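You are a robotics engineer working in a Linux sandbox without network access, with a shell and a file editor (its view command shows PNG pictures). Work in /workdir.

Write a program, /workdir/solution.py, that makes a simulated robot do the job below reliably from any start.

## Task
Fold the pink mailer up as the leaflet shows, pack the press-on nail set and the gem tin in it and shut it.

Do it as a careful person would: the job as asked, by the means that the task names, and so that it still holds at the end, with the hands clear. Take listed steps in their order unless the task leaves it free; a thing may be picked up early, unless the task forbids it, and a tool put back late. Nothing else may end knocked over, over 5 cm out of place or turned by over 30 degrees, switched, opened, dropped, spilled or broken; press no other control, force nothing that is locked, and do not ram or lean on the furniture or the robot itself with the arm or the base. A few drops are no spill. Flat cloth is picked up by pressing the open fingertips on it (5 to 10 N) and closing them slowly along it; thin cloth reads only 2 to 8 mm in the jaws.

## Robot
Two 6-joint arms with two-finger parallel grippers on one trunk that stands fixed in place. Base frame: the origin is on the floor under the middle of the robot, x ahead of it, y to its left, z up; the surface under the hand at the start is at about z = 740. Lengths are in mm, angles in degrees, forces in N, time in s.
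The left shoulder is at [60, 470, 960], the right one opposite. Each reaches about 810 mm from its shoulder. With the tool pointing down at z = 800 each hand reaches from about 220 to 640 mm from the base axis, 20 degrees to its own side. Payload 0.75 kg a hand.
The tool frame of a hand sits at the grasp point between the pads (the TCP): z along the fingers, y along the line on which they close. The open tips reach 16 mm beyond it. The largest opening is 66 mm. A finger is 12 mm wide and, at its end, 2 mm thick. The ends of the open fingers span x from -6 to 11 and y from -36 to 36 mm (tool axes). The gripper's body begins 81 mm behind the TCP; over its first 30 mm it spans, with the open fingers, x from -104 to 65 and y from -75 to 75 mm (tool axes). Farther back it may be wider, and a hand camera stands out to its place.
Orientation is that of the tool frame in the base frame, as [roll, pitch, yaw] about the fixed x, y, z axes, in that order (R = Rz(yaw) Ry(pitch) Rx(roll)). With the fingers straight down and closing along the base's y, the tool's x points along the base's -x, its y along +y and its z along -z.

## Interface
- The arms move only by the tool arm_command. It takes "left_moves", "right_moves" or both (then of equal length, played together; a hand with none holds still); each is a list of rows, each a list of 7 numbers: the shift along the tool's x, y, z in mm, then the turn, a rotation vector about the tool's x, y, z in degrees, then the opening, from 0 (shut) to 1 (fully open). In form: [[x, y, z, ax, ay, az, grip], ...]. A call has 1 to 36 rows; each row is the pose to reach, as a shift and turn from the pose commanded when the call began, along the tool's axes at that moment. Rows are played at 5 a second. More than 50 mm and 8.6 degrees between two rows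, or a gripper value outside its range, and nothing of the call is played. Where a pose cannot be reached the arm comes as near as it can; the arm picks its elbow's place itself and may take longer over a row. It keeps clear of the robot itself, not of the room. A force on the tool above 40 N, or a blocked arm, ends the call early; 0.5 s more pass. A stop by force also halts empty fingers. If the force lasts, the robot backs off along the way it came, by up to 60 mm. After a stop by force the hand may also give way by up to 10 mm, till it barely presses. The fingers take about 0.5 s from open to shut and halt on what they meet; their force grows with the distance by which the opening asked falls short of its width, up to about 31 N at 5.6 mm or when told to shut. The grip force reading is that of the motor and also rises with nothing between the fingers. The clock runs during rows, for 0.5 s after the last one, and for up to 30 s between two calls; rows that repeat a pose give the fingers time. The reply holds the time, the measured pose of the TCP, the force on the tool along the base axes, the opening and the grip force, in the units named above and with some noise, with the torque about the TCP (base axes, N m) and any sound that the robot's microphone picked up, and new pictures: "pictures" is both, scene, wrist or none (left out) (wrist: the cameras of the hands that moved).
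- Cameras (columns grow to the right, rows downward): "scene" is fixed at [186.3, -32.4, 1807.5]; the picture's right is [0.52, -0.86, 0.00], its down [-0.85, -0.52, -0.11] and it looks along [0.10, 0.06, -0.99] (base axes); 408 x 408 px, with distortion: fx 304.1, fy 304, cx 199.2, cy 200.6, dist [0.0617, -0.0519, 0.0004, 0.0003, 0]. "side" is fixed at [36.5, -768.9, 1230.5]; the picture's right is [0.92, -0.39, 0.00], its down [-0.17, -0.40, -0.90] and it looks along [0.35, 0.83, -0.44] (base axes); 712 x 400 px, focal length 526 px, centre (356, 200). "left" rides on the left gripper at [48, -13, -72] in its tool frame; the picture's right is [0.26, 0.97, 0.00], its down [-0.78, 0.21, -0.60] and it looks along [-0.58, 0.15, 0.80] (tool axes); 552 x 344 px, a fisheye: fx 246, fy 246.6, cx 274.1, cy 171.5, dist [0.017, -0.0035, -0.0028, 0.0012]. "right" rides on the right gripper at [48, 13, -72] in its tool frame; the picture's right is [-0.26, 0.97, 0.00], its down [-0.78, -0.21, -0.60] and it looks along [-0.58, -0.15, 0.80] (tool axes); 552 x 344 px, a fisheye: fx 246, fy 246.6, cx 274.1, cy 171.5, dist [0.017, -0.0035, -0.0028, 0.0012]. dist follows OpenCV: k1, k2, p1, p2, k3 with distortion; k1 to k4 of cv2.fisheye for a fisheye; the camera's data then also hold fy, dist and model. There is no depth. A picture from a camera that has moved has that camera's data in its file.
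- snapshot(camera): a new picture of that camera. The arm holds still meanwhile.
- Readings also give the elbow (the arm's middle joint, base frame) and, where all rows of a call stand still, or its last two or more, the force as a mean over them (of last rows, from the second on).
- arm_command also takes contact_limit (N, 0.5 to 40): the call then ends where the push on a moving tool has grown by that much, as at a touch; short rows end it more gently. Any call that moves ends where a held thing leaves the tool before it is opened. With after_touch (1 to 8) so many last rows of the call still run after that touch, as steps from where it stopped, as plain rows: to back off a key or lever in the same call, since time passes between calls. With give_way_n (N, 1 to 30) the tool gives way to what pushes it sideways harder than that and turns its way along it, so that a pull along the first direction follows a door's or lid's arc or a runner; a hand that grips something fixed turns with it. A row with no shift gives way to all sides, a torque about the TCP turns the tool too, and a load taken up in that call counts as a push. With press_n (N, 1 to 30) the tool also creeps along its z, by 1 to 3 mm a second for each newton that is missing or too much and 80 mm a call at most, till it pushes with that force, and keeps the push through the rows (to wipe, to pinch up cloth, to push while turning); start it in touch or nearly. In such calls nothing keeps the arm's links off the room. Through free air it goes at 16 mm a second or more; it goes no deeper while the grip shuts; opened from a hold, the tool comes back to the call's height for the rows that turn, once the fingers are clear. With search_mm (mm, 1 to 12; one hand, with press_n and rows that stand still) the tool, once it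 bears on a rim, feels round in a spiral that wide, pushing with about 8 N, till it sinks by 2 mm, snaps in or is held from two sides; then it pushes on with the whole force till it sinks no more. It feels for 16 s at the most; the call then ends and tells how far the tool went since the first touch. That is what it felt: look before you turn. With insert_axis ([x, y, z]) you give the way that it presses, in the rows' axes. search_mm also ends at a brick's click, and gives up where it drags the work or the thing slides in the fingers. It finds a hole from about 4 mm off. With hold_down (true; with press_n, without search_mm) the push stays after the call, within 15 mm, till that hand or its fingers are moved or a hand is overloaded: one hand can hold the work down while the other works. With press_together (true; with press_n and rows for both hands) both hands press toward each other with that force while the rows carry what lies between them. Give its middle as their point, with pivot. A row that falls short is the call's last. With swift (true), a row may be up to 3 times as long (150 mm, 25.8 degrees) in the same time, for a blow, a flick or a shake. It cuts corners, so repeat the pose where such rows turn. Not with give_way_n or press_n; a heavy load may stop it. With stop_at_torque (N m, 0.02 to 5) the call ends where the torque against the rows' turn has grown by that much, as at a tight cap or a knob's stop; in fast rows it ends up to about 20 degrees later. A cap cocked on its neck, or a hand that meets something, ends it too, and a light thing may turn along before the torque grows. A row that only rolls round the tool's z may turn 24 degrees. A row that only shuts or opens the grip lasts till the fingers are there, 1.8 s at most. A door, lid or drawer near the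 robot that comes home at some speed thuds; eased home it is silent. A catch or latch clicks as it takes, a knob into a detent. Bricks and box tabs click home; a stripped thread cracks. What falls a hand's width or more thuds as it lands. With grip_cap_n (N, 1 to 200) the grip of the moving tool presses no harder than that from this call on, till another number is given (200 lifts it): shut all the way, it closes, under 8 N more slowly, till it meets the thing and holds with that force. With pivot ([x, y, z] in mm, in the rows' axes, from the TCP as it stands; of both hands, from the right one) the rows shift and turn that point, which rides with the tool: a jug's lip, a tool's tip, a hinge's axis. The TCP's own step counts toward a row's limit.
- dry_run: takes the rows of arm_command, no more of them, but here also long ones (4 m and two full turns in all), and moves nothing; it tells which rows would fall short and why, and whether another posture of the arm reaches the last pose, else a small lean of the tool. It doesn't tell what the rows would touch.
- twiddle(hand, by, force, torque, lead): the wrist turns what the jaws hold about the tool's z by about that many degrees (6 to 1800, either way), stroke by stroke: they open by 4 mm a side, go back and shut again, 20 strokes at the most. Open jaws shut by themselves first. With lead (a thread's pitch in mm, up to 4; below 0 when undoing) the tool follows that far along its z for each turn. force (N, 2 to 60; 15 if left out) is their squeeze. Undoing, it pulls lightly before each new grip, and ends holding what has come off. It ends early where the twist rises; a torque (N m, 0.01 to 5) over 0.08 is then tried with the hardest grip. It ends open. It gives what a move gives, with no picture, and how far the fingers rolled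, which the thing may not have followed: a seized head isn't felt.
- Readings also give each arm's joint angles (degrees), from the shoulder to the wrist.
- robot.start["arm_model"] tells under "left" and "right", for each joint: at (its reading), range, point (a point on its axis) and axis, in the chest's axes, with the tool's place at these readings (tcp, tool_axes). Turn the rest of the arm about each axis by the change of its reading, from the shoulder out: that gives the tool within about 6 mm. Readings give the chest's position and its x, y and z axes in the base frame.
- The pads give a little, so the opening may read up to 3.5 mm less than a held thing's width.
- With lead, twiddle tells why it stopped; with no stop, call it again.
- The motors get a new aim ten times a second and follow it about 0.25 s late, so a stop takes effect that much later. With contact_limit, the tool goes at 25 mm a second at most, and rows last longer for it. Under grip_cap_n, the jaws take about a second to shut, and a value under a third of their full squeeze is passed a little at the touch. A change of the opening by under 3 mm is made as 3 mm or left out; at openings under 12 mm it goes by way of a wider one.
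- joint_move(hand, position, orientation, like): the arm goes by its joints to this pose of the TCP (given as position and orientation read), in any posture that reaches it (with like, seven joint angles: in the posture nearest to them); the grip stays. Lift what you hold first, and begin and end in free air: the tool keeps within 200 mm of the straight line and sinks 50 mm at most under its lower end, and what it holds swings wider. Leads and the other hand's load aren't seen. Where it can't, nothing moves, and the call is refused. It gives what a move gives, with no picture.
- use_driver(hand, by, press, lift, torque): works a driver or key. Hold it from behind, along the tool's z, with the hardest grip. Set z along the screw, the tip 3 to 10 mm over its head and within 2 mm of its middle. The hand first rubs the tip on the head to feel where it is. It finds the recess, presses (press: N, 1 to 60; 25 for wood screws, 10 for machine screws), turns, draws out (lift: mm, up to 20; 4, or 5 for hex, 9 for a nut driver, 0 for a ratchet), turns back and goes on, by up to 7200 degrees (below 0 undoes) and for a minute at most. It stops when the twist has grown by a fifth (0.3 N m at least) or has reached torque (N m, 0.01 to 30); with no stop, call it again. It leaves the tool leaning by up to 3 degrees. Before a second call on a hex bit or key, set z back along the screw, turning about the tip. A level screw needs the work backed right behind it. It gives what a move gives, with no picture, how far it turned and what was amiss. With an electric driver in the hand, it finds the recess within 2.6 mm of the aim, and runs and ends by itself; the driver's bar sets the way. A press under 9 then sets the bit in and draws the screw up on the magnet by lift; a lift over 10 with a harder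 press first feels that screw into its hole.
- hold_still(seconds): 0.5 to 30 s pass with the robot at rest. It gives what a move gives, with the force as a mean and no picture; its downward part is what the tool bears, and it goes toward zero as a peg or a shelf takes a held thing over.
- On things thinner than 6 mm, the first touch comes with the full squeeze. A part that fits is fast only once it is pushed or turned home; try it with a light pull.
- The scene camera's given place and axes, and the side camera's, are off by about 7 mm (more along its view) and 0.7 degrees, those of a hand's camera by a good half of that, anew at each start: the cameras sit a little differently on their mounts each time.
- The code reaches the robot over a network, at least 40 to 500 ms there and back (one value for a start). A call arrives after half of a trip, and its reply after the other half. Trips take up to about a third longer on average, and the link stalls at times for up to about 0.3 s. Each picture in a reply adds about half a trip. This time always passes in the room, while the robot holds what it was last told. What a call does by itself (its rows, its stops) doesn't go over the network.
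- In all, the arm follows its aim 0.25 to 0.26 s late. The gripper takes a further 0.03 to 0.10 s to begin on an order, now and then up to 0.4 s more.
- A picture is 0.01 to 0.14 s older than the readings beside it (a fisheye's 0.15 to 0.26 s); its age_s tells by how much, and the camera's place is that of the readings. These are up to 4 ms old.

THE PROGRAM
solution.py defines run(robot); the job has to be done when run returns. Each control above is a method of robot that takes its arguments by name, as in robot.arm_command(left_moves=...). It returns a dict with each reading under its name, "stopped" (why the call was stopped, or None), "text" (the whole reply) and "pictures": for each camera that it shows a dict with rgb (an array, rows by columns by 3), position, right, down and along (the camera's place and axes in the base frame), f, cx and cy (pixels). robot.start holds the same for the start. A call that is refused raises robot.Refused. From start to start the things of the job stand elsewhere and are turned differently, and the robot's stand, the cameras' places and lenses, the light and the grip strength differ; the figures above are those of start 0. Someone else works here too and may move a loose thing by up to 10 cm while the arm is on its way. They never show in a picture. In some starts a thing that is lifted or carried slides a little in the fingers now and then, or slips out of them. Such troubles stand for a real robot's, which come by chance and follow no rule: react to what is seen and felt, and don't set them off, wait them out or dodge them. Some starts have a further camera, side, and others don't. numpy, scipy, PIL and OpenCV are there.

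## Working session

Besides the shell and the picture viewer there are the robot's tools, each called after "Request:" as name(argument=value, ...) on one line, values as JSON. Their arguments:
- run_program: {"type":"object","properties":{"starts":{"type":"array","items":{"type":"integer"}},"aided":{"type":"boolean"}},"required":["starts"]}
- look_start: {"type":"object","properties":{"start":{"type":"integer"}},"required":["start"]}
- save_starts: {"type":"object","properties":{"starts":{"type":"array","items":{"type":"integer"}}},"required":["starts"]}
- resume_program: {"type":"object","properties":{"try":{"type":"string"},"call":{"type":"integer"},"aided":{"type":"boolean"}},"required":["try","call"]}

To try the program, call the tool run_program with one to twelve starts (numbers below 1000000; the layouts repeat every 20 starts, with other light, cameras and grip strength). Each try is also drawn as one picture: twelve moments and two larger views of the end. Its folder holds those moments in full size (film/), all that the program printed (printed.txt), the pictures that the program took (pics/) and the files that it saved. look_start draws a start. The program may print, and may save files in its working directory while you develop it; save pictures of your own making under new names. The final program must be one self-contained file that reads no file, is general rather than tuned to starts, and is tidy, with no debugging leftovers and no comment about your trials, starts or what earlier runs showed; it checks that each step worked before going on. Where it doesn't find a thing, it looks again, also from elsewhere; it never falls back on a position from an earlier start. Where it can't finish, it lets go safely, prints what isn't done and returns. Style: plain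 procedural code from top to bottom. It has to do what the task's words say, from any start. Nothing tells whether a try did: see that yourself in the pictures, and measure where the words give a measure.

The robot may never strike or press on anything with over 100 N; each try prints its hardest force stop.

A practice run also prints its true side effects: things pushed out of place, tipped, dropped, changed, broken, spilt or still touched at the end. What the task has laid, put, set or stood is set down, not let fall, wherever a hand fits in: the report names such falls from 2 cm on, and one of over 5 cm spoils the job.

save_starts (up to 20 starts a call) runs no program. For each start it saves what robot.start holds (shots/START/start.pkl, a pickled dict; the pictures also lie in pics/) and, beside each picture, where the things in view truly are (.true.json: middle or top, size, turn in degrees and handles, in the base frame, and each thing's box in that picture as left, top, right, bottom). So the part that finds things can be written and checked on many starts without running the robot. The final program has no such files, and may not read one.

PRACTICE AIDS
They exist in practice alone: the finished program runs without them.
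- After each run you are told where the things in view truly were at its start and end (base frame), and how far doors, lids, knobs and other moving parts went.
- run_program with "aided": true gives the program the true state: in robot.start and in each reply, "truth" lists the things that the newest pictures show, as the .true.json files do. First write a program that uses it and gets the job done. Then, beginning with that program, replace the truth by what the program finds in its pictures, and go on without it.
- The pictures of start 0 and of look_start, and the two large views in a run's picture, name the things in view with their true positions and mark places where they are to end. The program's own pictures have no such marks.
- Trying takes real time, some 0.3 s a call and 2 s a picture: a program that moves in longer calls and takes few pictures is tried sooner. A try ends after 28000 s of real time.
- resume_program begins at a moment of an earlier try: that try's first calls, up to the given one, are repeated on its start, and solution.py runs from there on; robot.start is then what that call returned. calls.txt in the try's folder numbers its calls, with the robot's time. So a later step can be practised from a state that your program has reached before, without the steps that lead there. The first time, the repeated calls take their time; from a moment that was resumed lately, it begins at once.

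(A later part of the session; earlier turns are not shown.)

Request:
resume_program(try="093_start0", call=529, aided=true)

```text
start 0: the program ran to its end; ended at 1450 s after 48 calls; force stops 0; side effects: none; picture: runs/097_start0/film.png
truly, at the start (base frame, mm): pink mailer middle [415.0, 143.0, 741.0], turned -91.0 degrees; press-on nail set middle [307.0, -295.0, 748.0], turned -49.0 degrees; pink mailer inside top [419.0, 143.0, 743.0], turned -91.0 degrees; gem tin middle [323.0, 345.0, 748.0], turned -101.0 degrees; pink mailer left inner wall middle [417.0, 326.0, 741.0], turned to -0.0 degrees (shut 90.0, open 0.0); pink mailer left wall top middle [417.0, 294.0, 741.0], turned to -0.0 degrees (shut 90.0, open 0.0); pink mailer left outer wall middle [416.0, 261.0, 741.0], turned to -0.0 degrees (shut 90.0, open 0.0); pink mailer left front ear middle [337.0, 251.0, 741.0], turned to -0.0 degrees (shut 90.0, open 0.0); pink mailer left back ear middle [496.0, 249.0, 741.0], turned to 0.0 degrees (shut 90.0, open 0.0); pink mailer front wall middle [334.0, 144.0, 741.0], turned to 0.0 degrees (shut 90.0, open 0.0); pink mailer right front ear middle [333.0, 37.0, 741.0], turned to -0.0 degrees (shut 90.0, open 0.0); pink mailer left lid wing middle [577.0, 239.0, 741.0], turned to 0.0 degrees (shut 90.0, open 0.0); pink mailer back wall middle [496.0, 142.0, 741.0], turned to -0.0 degrees (shut 90.0, open 0.0); pink mailer right inner wall middle [412.0, -40.0, 741.0], turned to -0.0 degrees (shut 90.0, open 0.0); pink mailer right wall top middle [412.0, -8.0, 741.0], turned to -0.0 degrees (shut 90.0, open 0.0); pink mailer right outer wall middle [413.0, 25.0, 741.0], turned to -0.0 degrees (shut 90.0, open 0.0)
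truly, at the end (base frame, mm): pink mailer middle [406.0, -4.0, 741.0], turned -91.0 degrees; press-on nail set middle [411.0, -39.0, 751.0], turned 0.0 degrees; gem tin middle [405.0, 30.0, 752.0], turned -132.0 degrees; purple towel middle [618.0, 564.0, 763.0], its own corners [[540.0, 628.0, 743.0], [612.0, 511.0, 742.0], [729.0, 507.0, 743.0], [584.0, 646.0, 751.0]], 25% lying open; pink mailer left wall top middle [407.0, 81.0, 800.0], turned to 94.2 degrees (shut 90.0, open 0.0); pink mailer right wall top middle [405.0, -89.0, 800.0], turned to 94.1 degrees (shut 90.0, open 0.0); pink mailer left outer wall middle [407.0, 85.0, 771.0], turned to 89.6 degrees (shut 90.0, open 0.0); pink mailer right outer wall middle [405.0, -92.0, 771.0], turned to 89.6 degrees (shut 90.0, open 0.0); pink mailer left inner wall middle [407.0, 78.0, 771.0], turned to 85.1 degrees (shut 90.0, open 0.0); pink mailer right inner wall middle [405.0, -85.0, 771.0], turned to 85.2 degrees (shut 90.0, open 0.0); pink mailer left lid wing middle [408.0, 73.0, 777.0], turned to 90.8 degrees (shut 90.0, open 0.0); pink mailer right lid wing middle [407.0, -81.0, 777.0], turned to 90.2 degrees (shut 90.0, open 0.0); pink mailer lid middle [406.0, -4.0, 798.0], turned to 91.5 degrees (shut 90.0, open 0.0); pink mailer front wall middle [354.0, -3.0, 771.0], turned to 89.3 degrees (shut 90.0, open 0.0); pink mailer tuck flap middle [357.0, -3.0, 770.0], turned to 88.1 degrees (shut 90.0, open 0.0); pink mailer back wall middle [457.0, -4.0, 771.0], turned to 91.2 degrees (shut 90.0, open 0.0)
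truly, parts that move: pink mailer left inner wall turns from 90 (shut) to 0 (open) degrees: -0 at the start, -0 to 85.2 on the way, 85.1 at the end; pink mailer left wall top turns from 90 (shut) to 0 (open) degrees: -0 at the start, -0 to 94.2 on the way, 94.2 at the end; pink mailer left outer wall turns from 90 (shut) to 0 (open) degrees: -0 at the start, -0 to 90.4 on the way, 89.6 at the end; pink mailer left front ear turns from 90 (shut) to 0 (open) degrees: -0 at the start, -0 to 90 on the way, 90 at the end; pink mailer left back ear turns from 90 (shut) to 0 (open) degrees: 0 at the start, 0 to 0 on the way, 0 at the end; pink mailer front wall turns from 90 (shut) to 0 (open) degrees: 0 at the start, 0 to 89.5 on the way, 89.3 at the end; pink mailer right front ear turns from 90 (shut) to 0 (open) degrees: -0 at the start, -0 to 90 on the way, 90 at the end; pink mailer left lid wing turns from 90 (shut) to 0 (open) degrees: 0 at the start, 0 to 90.8 on the way, 90.8 at the end
The mailer is folded, packed and shut.
```

```bash
cd /workdir && cat runs/096_start14/log.txt | cut -c1-230; echo; cat runs/097_start0/log.txt | cut -c1-230
```

```text
resume 093_start14 475
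475 ## shut right t=1286
477 w L(-28 80 86) e(-0 -0 -1) F(-6 4 5) R(-2 -239 136) e(-1 2 1) F(3 2 -2) | f=90 b=90 t=68 low=90 lwt=94 liw=85 lwi=90 rfe=90 row=90 rwt=94 riw=85 rwi=91 | (413 2 741) 1.0 
479 w L(-17 81 62) e(1 1 -3) F(-5 2 16) R(-2 -239 136) e(-1 2 1) F(2 2 -2) | f=90 b=90 t=68 low=90 lwt=94 liw=85 lwi=90 rfe=90 row=90 rwt=94 riw=85 rwi=91 | (413 2 741) 1.0 
481 w L(-16 81 62) e(2 1 -3) F(-5 3 16) R(-2 -238 137) e(-2 2 2) F(-2 -1 -0) | f=90 b=90 t=68 low=90 lwt=94 liw=85 lwi=90 rfe=90 row=90 rwt=94 riw=85 rwi=91 | (413 2 741) 1.0 
483 see sr (408 -2 1)e(-4.9 -3.8 -0.4) lwt=90/94 liw=90/85 lwi=86/90 rwt=90/94 riw=90/85 d0.01
485 w L(-17 82 62) e(2 1 -3) F(-3 1 17) R(71 -23 172) e(-5 2 -3) F(-5 -4 1) | f=90 b=90 t=68 lfe=90 low=90 lwt=94 liw=85 lwi=90 rfe=90 row=90 rwt=94 riw=85 rwi=91 | (413 2 741) 1.0 
487 w L(-17 82 62) e(2 1 -3) F(-3 2 16) R(69 0 137) e(-2 0 -1) F(-16 -13 -1) | f=90 b=90 t=68 lfe=90 low=90 lwt=94 liw=85 lwi=90 rfe=90 row=90 rwt=94 riw=85 rwi=91 | (413 2 741) 1.0 
489 w L(-17 82 62) e(2 0 -3) F(-1 1 16) R(-19 -2 84) e(5 -2 2) F(4 1 4) | f=90 b=91 l=72 t=68 lfe=90 low=90 lwt=94 liw=85 lwi=90 rfe=90 row=90 rwt=94 riw=85 rwi=91 | (413 1 741) 1.0 
492 w L(-17 82 62) e(2 0 -3) F(-2 1 17) R(15 -23 156) e(-2 -1 -5) F(11 11 -2) | f=90 b=91 l=42 t=68 lfe=90 low=90 lwt=94 liw=85 lwi=90 rfe=90 row=90 rwt=94 riw=85 rwi=91 | (413 1 741) 1.0 
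494 w L(-17 82 62) e(2 0 -3) F(-2 1 16) R(-1 -240 135) e(-1 0 -0) F(9 3 -3) | f=90 b=91 l=42 t=68 lfe=90 low=90 lwt=94 liw=85 lwi=90 rfe=90 row=90 rwt=94 riw=85 rwi=91 | (413 1 741) 1.0 
496 see sr (407 -1 1)e(-6.2 -2.0 -0.3) l=44/42 lwt=90/94 liw=90/85 lwi=84/90 rwt=90/94 riw=90/85 d0.01
498 w L(-15 81 62) e(2 0 -3) F(-3 2 17) R(7 -17 167) e(-3 2 -1) F(-18 -14 -3) | f=90 b=91 l=42 t=68 lfe=90 low=90 lwt=94 liw=85 lwi=90 rfe=90 row=90 rwt=94 riw=85 rwi=91 | (413 1 741) 1.0 
500 w L(-15 81 62) e(2 0 -3) F(-2 2 16) R(-15 2 122) e(-4 2 -10) F(20 16 -2) | f=90 b=91 l=42 t=68 lfe=90 low=90 lwt=94 liw=85 lwi=90 rfe=90 row=90 rwt=94 riw=85 rwi=91 | (413 1 741) 1.0 
502 w L(-15 81 62) e(2 0 -3) F(-4 2 16) R(-41 -4 66) e(2 -4 -3) F(6 5 2) | f=90 b=91 l=74 t=102 lfe=90 low=90 lwt=94 liw=85 lwi=90 rfe=90 row=90 rwt=94 riw=85 rwi=91 | (414 1 741) 2.0 
504 w L(-17 146 90) e(-0 0 -0) F(7 -4 -7) R(-43 -3 64) e(-0 -3 -4) F(4 5 1) | f=90 b=91 l=76 t=101 lfe=90 low=90 lwt=94 liw=85 lwi=90 rfe=90 row=90 rwt=94 riw=85 rwi=91 | (413 2 741) 1.0 
506 w L(-18 146 90) e(-1 0 -0) F(7 -4 -7) R(-44 -3 61) e(-0 -3 -2) F(1 -1 4) | f=90 b=91 l=79 t=99 lfe=90 low=90 lwt=94 liw=85 lwi=90 rfe=90 row=90 rwt=94 riw=85 rwi=91 | (412 2 741) 1.0 
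508 w L(-18 146 90) e(-1 1 -0) F(5 -2 -7) R(-46 -4 46) e(-0 -4 -4) F(-0 -1 12) | f=89 b=91 l=92 t=88 lfe=90 low=90 lwt=94 liw=85 lwi=90 rfe=90 row=90 rwt=94 riw=85 rwi=91 | (412 2 741) 1.0 
511 w L(-18 147 91) e(-1 1 1) F(2 -2 -5) R(-56 -59 110) e(-0 1 0) F(4 11 -3) | f=89 b=91 l=92 t=88 lfe=90 low=90 lwt=94 liw=85 lwi=90 rfe=90 row=90 rwt=94 riw=85 rwi=91 | (412 2 741) 1.0 
513 w L(0 242 135) e(0 2 0) F(9 -5 -1) R(-2 -240 136) e(-2 0 1) F(-8 -2 -0) | f=89 b=91 l=92 t=88 lfe=90 low=90 lwt=94 liw=85 lwi=90 rfe=90 row=90 rwt=94 riw=85 rwi=91 | (412 2 741) 1.0 
516 see slr (407 -0 1)e(-5.3 -2.5 0.2) l=92/92 t=85/88 lwt=90/94 liw=90/85 lwi=92/90 rwt=90/94 riw=90/85 rwi=104/91 d0.01
PRINT The mailer is folded, packed and shut.

resume 093_start0 529
529 ## shut right t=1373
535 see slr (409 0 -0)e(1.4 3.3 0.8) lwt=90/94 liw=90/85 lwi=87/91 rwt=90/94 riw=90/85 rwi=94/90 d0.01
537 w L(-26 78 89) e(2 -2 2) F(-5 4 5) R(-17 -240 138) e(2 0 3) F(1 0 -5) | f=90 b=90 t=69 lfe=90 low=90 lwt=94 liw=85 lwi=91 rfe=90 row=90 rwt=94 riw=85 rwi=90 | (408 -3 741) -1.0 
539 w L(-15 80 62) e(3 -0 -3) F(-4 2 16) R(-17 -240 138) e(2 0 3) F(1 1 -3) | f=90 b=90 t=69 lfe=90 low=90 lwt=94 liw=85 lwi=91 rfe=90 row=90 rwt=94 riw=85 rwi=90 | (408 -3 741) -1.0 
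541 w L(-15 79 62) e(3 -1 -3) F(-4 2 15) R(0 -241 135) e(0 -1 0) F(-8 -3 -1) | f=90 b=90 t=69 lfe=90 low=90 lwt=94 liw=85 lwi=91 rfe=90 row=90 rwt=94 riw=85 rwi=90 | (408 -3 741) -1.0 
543 see sr (409 -1 0)e(1.2 2.1 1.2) f=86/90 lwt=90/94 liw=90/85 lwi=87/91 rwt=90/94 riw=90/85 rwi=94/90 d0.01
545 w L(-14 81 62) e(3 -1 -3) F(-4 1 16) R(76 -22 174) e(-1 3 -1) F(2 2 3) | f=90 b=90 t=69 lfe=90 low=90 lwt=94 liw=85 lwi=91 rfe=90 row=90 rwt=94 riw=85 rwi=90 | (408 -3 741) -1.0 
547 w L(-14 81 62) e(3 -1 -3) F(-4 2 17) R(72 1 137) e(0 1 -1) F(-14 -14 0) | f=90 b=90 t=69 lfe=90 low=90 lwt=94 liw=85 lwi=91 rfe=90 row=90 rwt=94 riw=85 rwi=90 | (408 -3 741) -1.0 
549 w L(-14 80 62) e(3 -1 -3) F(-2 2 16) R(-17 -2 83) e(6 -2 2) F(2 0 5) | f=90 b=91 l=72 t=69 lfe=90 low=90 lwt=94 liw=85 lwi=91 rfe=90 row=90 rwt=94 riw=85 rwi=90 | (407 -4 741) -1.0 
552 w L(-14 80 62) e(3 -1 -3) F(-3 2 16) R(19 -24 157) e(2 -2 -4) F(11 11 -2) | f=90 b=91 l=42 t=69 lfe=90 low=90 lwt=94 liw=85 lwi=91 rfe=90 row=90 rwt=94 riw=85 rwi=90 | (407 -4 741) -1.0 
554 w L(-14 80 62) e(3 -1 -3) F(-3 2 15) R(2 -240 137) e(2 0 2) F(7 4 -1) | f=90 b=91 l=42 t=69 lfe=90 low=90 lwt=94 liw=85 lwi=91 rfe=90 row=90 rwt=94 riw=85 rwi=90 | (407 -4 741) -1.0 
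556 see sr (408 -1 -1)e(1.4 2.8 0.4) f=86/90 l=43/42 lwt=90/94 liw=90/85 lwi=86/91 rwt=90/94 riw=90/85 rwi=94/90 d0.02
558 w L(-14 80 62) e(3 -1 -3) F(-3 0 15) R(10 -18 168) e(-0 1 0) F(-17 -15 -2) | f=90 b=91 l=42 t=69 lfe=90 low=90 lwt=94 liw=85 lwi=91 rfe=90 row=90 rwt=94 riw=85 rwi=90 | (407 -4 741) -1.0 
560 w L(-14 80 62) e(3 -1 -3) F(-4 1 16) R(-11 2 132) e(-1 2 -0) F(-3 -4 1) | f=90 b=91 l=42 t=69 lfe=90 low=90 lwt=94 liw=85 lwi=91 rfe=90 row=90 rwt=94 riw=85 rwi=90 | (407 -4 741) -1.0 
562 w L(-14 80 62) e(4 -1 -3) F(-3 1 14) R(-37 -4 68) e(6 -4 -1) F(4 4 3) | f=90 b=91 l=72 t=103 lfe=90 low=90 lwt=94 liw=85 lwi=91 rfe=90 row=90 rwt=94 riw=85 rwi=90 | (409 -4 741) 0.0 
564 w L(-16 146 92) e(2 -1 2) F(5 -3 -7) R(-40 -3 67) e(3 -3 -2) F(2 1 2) | f=90 b=91 l=72 t=103 lfe=90 low=90 lwt=94 liw=85 lwi=91 rfe=90 row=90 rwt=94 riw=85 rwi=90 | (407 -3 741) -1.0 
566 w L(-17 146 92) e(1 -1 2) F(6 -3 -7) R(-42 -2 61) e(3 -2 -2) F(1 1 6) | f=90 b=91 l=78 t=100 lfe=90 low=90 lwt=94 liw=85 lwi=91 rfe=90 row=90 rwt=94 riw=85 rwi=90 | (407 -3 741) -1.0 
568 w L(-17 146 92) e(1 -1 2) F(5 -2 -7) R(-44 -4 46) e(2 -4 -4) F(-0 1 12) | f=89 b=91 l=92 t=88 lfe=90 low=90 lwt=94 liw=85 lwi=91 rfe=90 row=90 rwt=94 riw=85 rwi=90 | (406 -4 741) -1.0 
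571 w L(-17 147 92) e(1 -0 2) F(3 -2 -6) R(-53 -61 108) e(3 -1 -2) F(4 11 -3) | f=89 b=91 l=92 t=88 lfe=90 low=90 lwt=94 liw=85 lwi=91 rfe=90 row=90 rwt=94 riw=85 rwi=90 | (406 -4 741) -1.0 
573 w L(1 240 136) e(1 0 1) F(9 -4 -2) R(1 -240 136) e(1 -0 1) F(-7 -3 0) | f=89 b=91 l=92 t=88 lfe=90 low=90 lwt=94 liw=85 lwi=91 rfe=90 row=90 rwt=94 riw=85 rwi=90 | (406 -4 741) -1.0 
576 see slr (408 -0 -0)e(2.1 3.8 0.8) l=92/92 t=83/88 lwt=90/94 liw=90/85 lwi=91/91 rwt=90/94 riw=90/85 rwi=100/90 d0.01
PRINT The mailer is folded, packed and shut.
```

View /workdir/runs/097_start0/film.png

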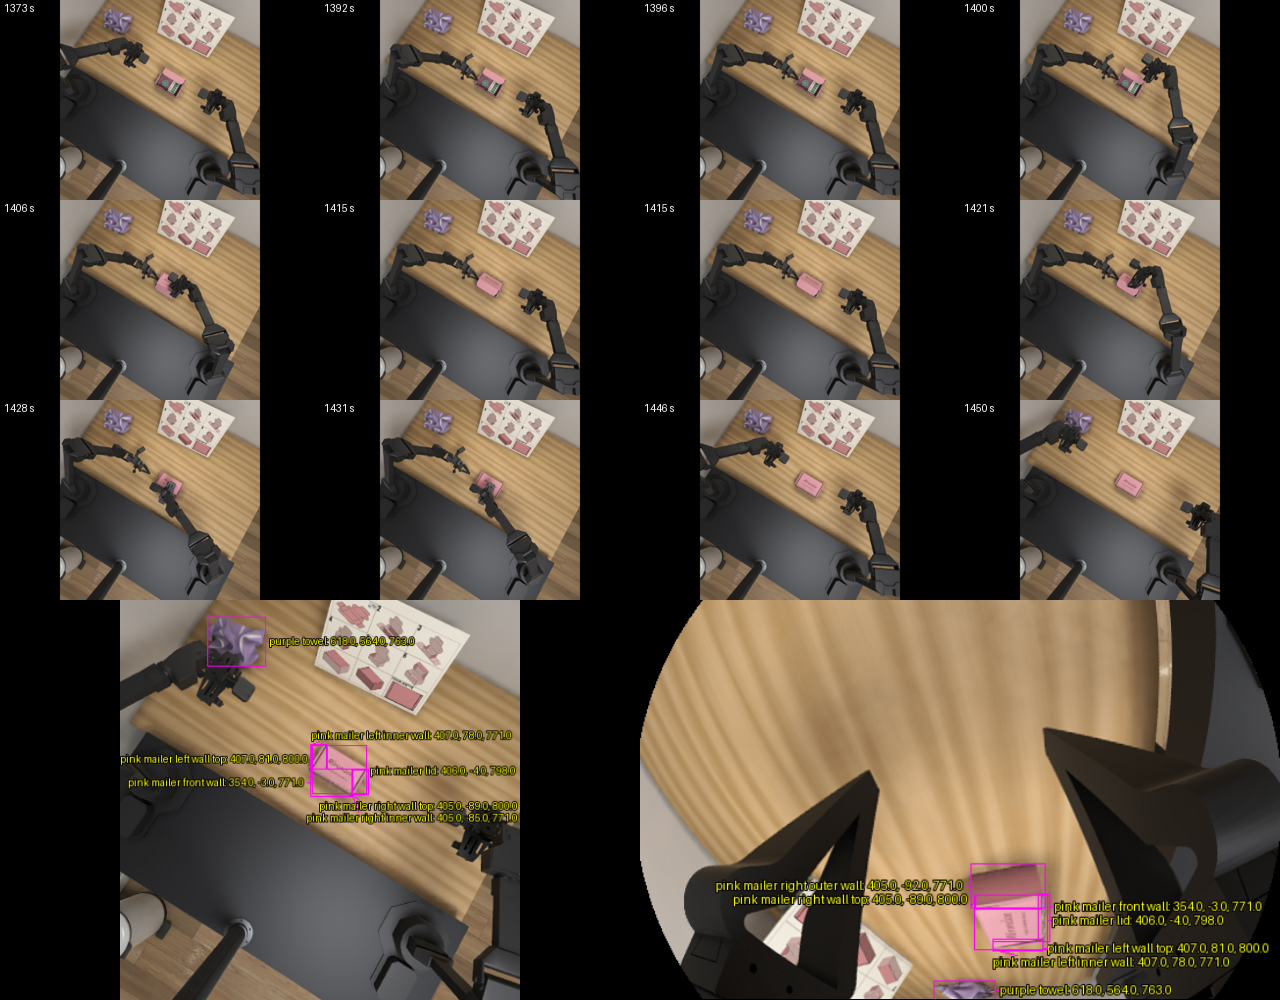

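```bash
cd /workdir && cp -r src src_bak_097 && ./mk && cat src/a_core.py src/b_see.py
```

```text
"""Folds the pink mailer as its leaflet shows, packs the nail set and the gem tin in it and shuts it.

Lengths are in mm, angles in degrees and forces in N. The mailer's frame has its origin under the middle of its
floor, x toward the lid, y to the left and z up. One hand holds the card down while the other folds; as the card
springs back, each crease is bent well past its final angle.
"""
import itertools
import re

import cv2
import numpy as np
from scipy.linalg import block_diag
from scipy.ndimage import map_coordinates
from scipy.spatial.transform import Rotation

TABLE = 740
HANDS = ('left', 'right')
OTHER = {'left': 'right', 'right': 'left'}
SIDE = {'left': 1, 'right': -1}
TRIES = 4
S = {}


class Stopped(Exception):
    """A move was cut short."""


class Unfinished(Exception):
    """A part of the job can't be done."""


# ---------------------------------------------------------------- geometry

def V(*values):
    return np.array(values, float)


def cs(angle):
    return np.cos(np.radians(angle)), np.sin(np.radians(angle))


def Rx(angle):
    c, s = cs(angle)
    return np.array([[1, 0, 0], [0, c, -s], [0, s, c]])


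def Ry(angle):
    c, s = cs(angle)
    return np.array([[c, 0, s], [0, 1, 0], [-s, 0, c]])


def Rz(angle):
    c, s = cs(angle)
    return np.array([[c, -s, 0], [s, c, 0], [0, 0, 1]])


def turn(vector):
    return cv2.Rodrigues(np.radians(V(*vector)))[0]


def turn_between(R0, R1):
    return Rotation.from_matrix(R0.T @ R1).as_rotvec(degrees=True)


def ramp(x, *knots):
    """The broken line through the (x, value) knots, at x."""
    return np.interp(x, *zip(*knots))


def sweep(first, last, step):
    return np.linspace(first, last, int(abs(last - first) / step) + 2)


# ---------------------------------------------------------------- the arms

TIPS = V(4, 0, 18)                                  # the point between the fingertips, in the tool's frame
STIFFNESS = V(85, 265, 227, 78, 60, 15)             # N m per radian at each joint
FRICTION = V(0.3, 0.6, 0.45, 0.25, 0.25, 0.3)       # how far each joint trails its command
SAG = V(0, -0.25, 0.15, 0, 0, 0)
MIDDLE = V(380, 0, TABLE)


def shoulder(hand):
    return V(60, 470 * SIDE[hand], 960.2)


def chain(hand, q):
    """The tool's place and turn, and a point on each joint's axis and those axes."""
    s, base = -SIDE[hand], shoulder(hand)
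    waist = Rz(s * q[0])
    upper = waist @ Ry(q[1])
    lower = upper @ Ry(q[2])
    rolled = lower @ Rz(s * q[3])
    R = rolled @ Ry(q[4]) @ Rz(s * q[5])
    elbow = base + upper @ V(59.55, 0, 300)
    wrist = elbow + lower[:, 2] * 300
    axes = [V(0, 0, s), waist[:, 1], waist[:, 1], s * lower[:, 2], rolled[:, 1], s * R[:, 2]]
    return wrist + R[:, 2] * 199.75, R, np.array([base, base, elbow, wrist, wrist, wrist]), np.array(axes)


def joints(hand, p, R):
    s, w = -SIDE[hand], p - R[:, 2] * 199.75 - shoulder(hand)
    upper, crank = np.hypot(59.55, 300), np.arctan2(59.55, 300)
    bend = np.arccos(np.clip((w @ w - upper ** 2 - 300 ** 2) / (600 * upper), -1, 1))
    rise = np.arctan2(np.hypot(w[0], w[1]), w[2]) - np.arctan2(300 * np.sin(bend), upper + 300 * np.cos(bend))
    waist = np.arctan2(w[1], w[0])
    M = (Rz(np.degrees(waist)) @ Ry(np.degrees(rise + bend))).T @ R
    return np.degrees([s * waist, rise - crank, bend + crank, s * np.arctan2(M[1, 2], M[0, 2]),
                       np.arccos(np.clip(M[2, 2], -1, 1)), s * np.arctan2(M[2, 1], -M[2, 0])])


def errors(fit, camera):
    """A camera's turn and shift on its mount, then its arm's turn and shift as a whole and the joints' offsets."""
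    return V(*[fit[camera, i] for i in range(18)])


def true_pose(hand, q, fit):
    e = errors(fit, hand)
    p, R = chain(hand, q + e[12:])[:2]
    B = turn(e[6:9])
    return B @ (p - MIDDLE) + MIDDLE + e[9:12], B @ R


def joints_for(hand, aim):
    """The joint readings at which the fingertips are truly where the aim says; the roll stays within its range."""
    e = errors(S['fit'], hand)
    B = turn(e[6:9])
    q = joints(hand, B.T @ (aim['p'] - aim['R'] @ TIPS - MIDDLE - e[9:12]) + MIDDLE, B.T @ aim['R'])
    q[5] = (q[5] + 172) % 360 - 172
    return np.clip(q - e[12:], -172, 172)


def read_pose(hand):
    reply = S['reply']
    return V(*reply[hand + '_position']), Rotation.from_euler('xyz', reply[hand + '_orientation'], True).as_matrix()


# ---------------------------------------------------------------- the mailer

def mirrored(points):
    return [(x, -y) for x, y in points[::-1]]


def blank_panels():
    """For each panel of the flat blank: its parent, a point on its crease, the crease's axis and its outline."""
    across = {'floor': (None, 0, 0, [(-51.5, 88.3), (51.5, 88.3)]),
              'front': ('floor', -51.5, 1, [(-102, 3), (-111, 13), (-111, 84), (-51.5, 84)]),
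              'back': ('floor', 51.5, -1, [(51.5, 84), (110.7, 84)]),
              'lid': ('back', 110.7, -1, [(110.7, 77), (210, 77)]),
              'tuck': ('lid', 210, -1, [(210, 72.5), (243, 72.5), (254, 69), (260.5, 60), (263, 50)])}
    ear = [(55, 85), (107.5, 85), (107.5, 108), (93, 133), (55, 133)]
    along = {'front ear': ('front', 85, [(-x, y) for x, y in ear[::-1]]),
             'back ear': ('back', 85, ear),
             'outer wall': ('floor', 88.3, [(-52.5, 88.3), (52.5, 88.3), (52.5, 147.2), (-52.5, 147.2)]),
             'wall top': ('outer wall', 147.2, [(-50, 147.2), (50, 147.2), (50, 154.1), (-50, 154.1)]),
             'inner wall': ('wall top', 154.1, [(-48.5, 154.1), (48.5, 154.1), (45.5, 212), (-45.5, 212)]),
             'wing': ('lid', 77, [(112, 77), (202, 77), (201, 82), (184.5, 127.5), (160, 127.5), (151, 125.3),
                                  (133, 112.5), (123.5, 103), (113, 82)])}
    panels = {name: (parent, V(x, 0, 1.5), V(0, way, 0), (half + mirrored(half))[::-1])
              for name, (parent, x, way, half) in across.items()}
    for hand, (name, (parent, y, outline)) in itertools.product(HANDS, along.items()):
        s = SIDE[hand]
        panels[f'{hand} {name}'] = (parent if parent in across else f'{hand} {parent}', V(0, s * y, 1.5), V(s, 0, 0),
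                                    outline if s > 0 else mirrored(outline))
    return panels


def blank_edges():
    """Points along the panels' outlines: where they lie, the way out of the panel, and the panel's number."""
    rows = []
    for number, (_, _, _, outline) in enumerate(PANELS.values()):
        for a, b in zip(np.array(outline), np.roll(outline, -1, 0)):
            length = np.linalg.norm(b - a)
            for u in np.linspace(0, 1, int(length / 6) + 1, endpoint=False):
                rows.append([*(a + (b - a) * u), 1.5, (b - a)[1] / length, (a - b)[0] / length, 0, number, u > 0])
    rows = np.array(rows)
    return rows[:, :3], rows[:, 3:6], rows[:, 6].astype(int), rows[:, 7] > 0


PANELS = blank_panels()
EDGE, EDGE_OUT, EDGE_PANEL, EDGE_STRAIGHT = blank_edges()
FOLD = {name: re.sub('wall top|inner wall', 'hem', name) for name in PANELS}    # a hem's two creases bend alike
UPRIGHT = {'front': 90, 'back': 90}


def frames(folds):
    """The turn and shift that take each panel from the flat blank to its place at these fold angles."""
    found = {}
    for name, (parent, crease, axis, _) in PANELS.items():
        R0, t0 = found.get(parent, (np.eye(3), np.zeros(3)))
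        R = turn(axis * folds.get(FOLD[name], 0))
        found[name] = R0 @ R, R0 @ (crease - R @ crease) + t0
    return found


def on(name, folds, point):
    """Where a point of the flat blank comes to lie with its panel, and the panel's inward normal."""
    R, t = frames(folds)[name]
    return R @ V(*point) + t, R[:, 2]


def placing(fit):
    return Rz(fit['yaw']), V(fit['x'], fit['y'], TABLE)


def outline(fit):
    """The edge points in the base frame, with the way out of their panel and its normal."""
    MR, Mt = placing(fit)
    R, t = (np.array(part) for part in zip(*frames(fit).values()))
    R, t = (MR @ R)[EDGE_PANEL], (t @ MR.T + Mt)[EDGE_PANEL]
    return np.einsum('nij,nj->ni', R, EDGE) + t, np.einsum('nij,nj->ni', R, EDGE_OUT), R[:, :, 2]


# ---------------------------------------------------------------- seeing

PLAY = {'scene': V(0.03, 0.03, 0.03, 0.3, 0.3, 0.3), 'left': V(0.2, 0.2, 0.2, 0.7, 0.7, 0.7),
        'right': V(0.2, 0.2, 0.2, 0.7, 0.7, 0.7)}


def given_pose(picture):
    axes = np.c_[picture['right'], picture['down'], picture['along']]
    return Rotation.from_matrix(axes).as_matrix(), V(*picture['position'])


def camera_pose(view, fit, nudge=np.zeros(6)):
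    camera = view['camera']
    R, t = view['given']
    if camera in HANDS:
        p, tool = true_pose(camera, view['joints'], fit)
        R, t = tool @ S['mount'][camera][0], p + tool @ S['mount'][camera][1]
    e = errors(fit, camera)[:6] + nudge
    return R @ turn(e[:3]), t + R @ e[3:]


def project(view, pose, points):
    x, y, z = ((points - pose[1]) @ pose[0]).T
    if view.get('model') == 'fisheye':
        r = np.hypot(x, y) + 1e-9
        angle = np.minimum(np.arctan2(r, z), 1.7)
        scale = angle * np.polyval([*view['dist'][::-1], 1], angle ** 2) / r
        u, v = x * scale, y * scale
    else:
        k1, k2, p1, p2, k3 = view.get('dist', np.zeros(5))
        x, y = x / z, y / z
        r2 = x * x + y * y
        scale = np.polyval([k3, k2, k1, 1], np.minimum(r2, 1.5))
        u, v = x * scale + 2 * p1 * x * y + p2 * (r2 + 2 * x * x), y * scale + p1 * (r2 + 2 * y * y) + 2 * p2 * x * y
    return np.c_[view['f'] * u + view['cx'], view.get('fy', view['f']) * v + view['cy']]


def from_above(view, image, middle, half, pitch, z=TABLE):
    """The image laid on the level plane at z, rows along x and columns along y, and the places of its cells."""
    steps = np.arange(-(half // pitch), half // pitch + 1) * pitch
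    places = np.stack(np.meshgrid(middle[0] + steps, middle[1] + steps, [z], indexing='ij'), -1)[:, :, 0]
    pixels = project(view, camera_pose(view, S['fit']), places.reshape(-1, 3)).reshape(len(steps), -1, 2)
    return cv2.remap(image.astype(np.float32), pixels.astype(np.float32), None, cv2.INTER_LINEAR), places[..., :2]


def make_view(camera, picture):
    """A picture with its colours told relative to the table's. Pink runs from -1 (table) to 1; 0 is neither."""
    view = dict(picture, camera=camera, given=given_pose(picture))
    if camera in HANDS:
        R = view['given'][0] @ S['mount'][camera][0].T
        view['joints'] = joints(camera, view['given'][1] - R @ S['mount'][camera][1], R)
    r, g, b = cv2.split(cv2.GaussianBlur(picture['rgb'].astype(np.float32), (0, 0), 0.6) + 4)
    colour = np.dstack([np.log(r / g), np.log(b / g), np.maximum(r, g)])
    top = from_above(view, colour, (440, 0), 420, 10)[0][20:-20].reshape(-1, 3)
    top = top[top[:, 2] > 0.5 * np.percentile(top[:, 2], 95)]
    wood = np.median(top[top[:, 1] <= np.percentile(top[:, 1], 10) + 0.08], 0)
    red, blue, light = colour[..., 0] - wood[0], colour[..., 1] - wood[1], colour[..., 2] / wood[2]
    grey = red - 0.29 * blue < -0.11
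    pink = np.clip((blue + 0.7 * red) / 0.23 - 1, -1, 1) * (~grey & (light > 0.3))
    return dict(view, pink=pink, white=grey & (light > 0.6), red=red, blue=blue, light=light)


def take(camera):
    return make_view(camera, S['robot'].snapshot(camera=camera)['pictures'][camera])


def cover(view, pose, points):
    """For each pixel the number, from 1 on, of the panel that it shows, given the mailer's edge points."""
    labels = np.zeros(view['pink'].shape, np.uint8)
    corners = np.round(project(view, pose, points) * 16).astype(np.int32)
    nearness = 2 * points[:, 2] - np.linalg.norm(points - pose[1], axis=1)
    for number in np.argsort(np.bincount(EDGE_PANEL, nearness) / np.bincount(EDGE_PANEL)):
        cv2.fillPoly(labels, [corners[EDGE_PANEL == number]], int(number) + 1, shift=4)
    return labels


def covered(view, fit):
    return cover(view, camera_pose(view, fit), outline(fit)[0])


def pink_edges(view, fit, nudge, reach):
    """The edge points on the mailer's silhouette where pink ends within reach: that pixel and the way out there."""
    pose = camera_pose(view, fit, nudge)
    points, out, normal = outline(fit)
    pixels = project(view, pose, points)
    way = (project(view, pose, points + np.cross(normal, out)) - pixels)[:, ::-1] * (1, -1)
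    way /= np.linalg.norm(way, axis=1, keepdims=True) + 1e-9
    way *= np.sign(np.sum(way * (project(view, pose, points + out) - pixels), 1, keepdims=True))

    def along(image, offsets):
        places = pixels[:, None] + way[:, None] * offsets[:, None]
        return map_coordinates(image, [places[..., 1], places[..., 0]], order=1)

    mask = along((cover(view, pose, points) > 0).astype(np.float32), V(-2.5, 2.5, 5))
    rim = EDGE_STRAIGHT & (mask[:, 0] > 0.5) & (mask[:, 1:].max(1) < 0.5)
    offsets = np.arange(-reach, reach + 0.1, 0.5)
    profile = along(view['pink'], np.arange(-reach - 3, reach + 3.1, 0.5))
    drop = np.lib.stride_tricks.sliding_window_view(profile, 13, 1) @ np.sign(6 - np.arange(13)) / 6
    best = (drop - 0.4 * abs(offsets) / reach).argmax(1)
    peak = drop[np.arange(len(drop)), best]
    weight = np.clip(drop - 0.75 * peak[:, None], 0, None) * (abs(offsets - offsets[best, None]) < 3) + 1e-12
    found = np.flatnonzero(rim & (peak > 1.15))
    shift = weight @ offsets / weight.sum(1)

    # where the card's cut edge is turned away from the camera, the nearer face bounds the pink
    sight = pose[1] - points
    face = 1.5 * normal * (np.sign(np.sum(sight * normal, 1)) * (np.sum(sight * out, 1) < 0))[:, None]
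    shift -= np.sum(way * (project(view, pose, points + face) - pixels), 1)
    return found, (pixels + way * shift[:, None])[found], way[found]


def refine(views, names, spread, reaches):
    """Changes the named values, whose covariance is spread, till the mailer's silhouette lies on the pink edges.

    Gives the new fit, its covariance and the share of the edges found that it explains."""
    n = len(names)
    prior = block_diag(np.linalg.inv(spread), *[np.diag(PLAY[view['camera']] ** -2) for view in views])
    change = np.zeros(len(prior))

    def changed(d):
        return {**S['fit'], **{name: S['fit'][name] + d[i] for i, name in enumerate(names)}}, d[n:].reshape(-1, 6)

    def misfit(d):
        fit, nudges = changed(d)
        points = outline(fit)[0]
        return np.concatenate([np.sum((project(view, camera_pose(view, fit, nudge), points[found]) - pixels) * way, 1)
                               for view, nudge, (found, pixels, way) in zip(views, nudges, edges)])

    for reach in reaches:
        fit, nudges = changed(change)
        edges = [pink_edges(view, fit, nudge, reach) for view, nudge in zip(views, nudges)]
        miss = misfit(change)
        slope = np.array([misfit(change + d) - miss for d in 0.01 * np.eye(len(change))]).T / 0.01
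        left = miss
        for _ in range(5):
            weight = 0.25 / (max(0.8, reach / 5) ** 2 + left ** 2)
            knowledge = slope.T @ (slope * weight[:, None]) + prior
            step = -np.linalg.solve(knowledge, slope.T @ (weight * miss) + prior @ change)
            left = miss + slope @ step
        change += step
    return changed(change)[0], np.linalg.inv(knowledge)[:n, :n], np.sum(abs(left) < 1.5)


def doubt(views, fit):
    """How much of what the mailer should cover is seen to be bare table."""
    seen = np.concatenate([view['pink'][covered(view, fit) > 0] for view in views])
    return (np.sum(seen < -0.3) + 1) / (np.sum(abs(seen) > 0.3) + 1)


def search(view):
    """Finds the mailer, folded as it is, anywhere on the table."""
    seen, places = from_above(view, view['pink'], MIDDLE, 560, 4)
    options = []
    for yaw in range(-60, 61, 4) if S['bent'] else range(-180, 180, 4):
        guess = dict(S['fit'], yaw=yaw)
        shape = from_above(view, covered(view, guess) > 0, (guess['x'], guess['y']), 280, 4)[0]
        _, score, _, (column, row) = cv2.minMaxLoc(cv2.matchTemplate(seen, shape, cv2.TM_CCORR))
        options.append((score, *places[row + len(shape) // 2, column + len(shape) // 2], yaw))
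    S['fit'].update(zip(('x', 'y', 'yaw'), max(options)[1:]))


def merit(view, fit):
    """How much pink the mailer covers, less how unevenly each panel is shaded."""
    labels = covered(view, fit)
    card = (labels > 0) & (view['pink'] > 0.3)
    panel = labels[card]
    uneven = sum((values - (np.bincount(panel, values) / (np.bincount(panel) + 1e-9))[panel]) ** 2
                 for values in (np.log(view['light'][card]) / 0.12, view['red'][card] / 0.08))
    return view['pink'][labels > 0].sum() - 0.5 * np.sum(uneven / (1 + uneven))


def scan(views, name, expected):
    """Sets a fold to the angle that fits the pictures best, leaning to the expected one."""
    S['fit'][name] = max([expected, *range(-60 if 'ear' in name else 0, 125, 4)], key=lambda angle: sum(
        merit(view, {**S['fit'], name: angle}) for view in views) - abs(angle - expected))


def measure(views, expected):
    """Updates the mailer's place and folds; expected holds the folds that were worked on. If the pictures don't
    bear that out, the mailer is searched for and all its folds are in question."""
    S['fit'].update(expected)
    S['bent'] += [name for name in expected if name not in S['bent']]
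    names = ['x', 'y', 'yaw', *S['bent']]
    spread = np.diag(V(8, 8, 3, *[8 if name in expected else 3 for name in S['bent']]) ** 2)
    before = dict(S['fit'])
    for lost in (False, True, True):
        if lost:
            search(views[0])
        for _ in range(2):
            S['fit'] = refine(views, names[:3], spread[:3, :3], (12, 6))[0]
            for name in S['bent'] if lost else expected:
                scan(views, name, before[name])
            S['fit'] = refine(views, names, spread, (8, 4, 3))[0]
        if doubt(views, S['fit']) < 0.08:
            return True
    S['fit'] = before
    return False


def find_item(view, item, near, within, top=TABLE + 17):
    """The middle of an item's top and the heading of its long side, or None."""
    pitch = 2 if view['camera'] == 'scene' else 1
    teal = view['blue'] > 0.12 - 0.1 * view['red'] * (item == 'nail set')
    mark = (view['red'] < -0.5) & (view['light'] > 0.08) & (teal == (item == 'gem tin'))
    layers, places = from_above(view, np.dstack([mark, view['white']]), near, within, pitch, top)
    mark = cv2.morphologyEx((layers[..., 0] > 0.5).astype(np.uint8), cv2.MORPH_OPEN, np.ones((4 // pitch,) * 2))
    count, labels = cv2.connectedComponents(cv2.dilate(mark, np.ones((16 // pitch,) * 2)))
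    for label in sorted(range(1, count), key=lambda k: mark[labels == k].sum(), reverse=True):
        cells = places[(labels == label) & (mark > 0)]
        values, vectors = np.linalg.eigh(np.cov(cells.T) if len(cells) > 2 else np.eye(2))
        across, along = vectors.T
        ends = np.percentile(cells @ vectors, (1, 99), axis=0)
        width, length = ends[1] - ends[0]
        middle = vectors @ ends.mean(0)
        if item == 'gem tin' and 26 < width and length < 48:
            return middle, 0
        if item == 'nail set' and 14 < width < 36 and 56 < length < 84:
            offset = (places - middle) @ across
            beside = layers[..., 1] * (abs((places - middle) @ along) < 40) * (abs(offset) < 36)
            return middle + 6 * across * np.sign(np.sum(beside * offset)), np.degrees(np.arctan2(along[1], along[0]))
    return None
```

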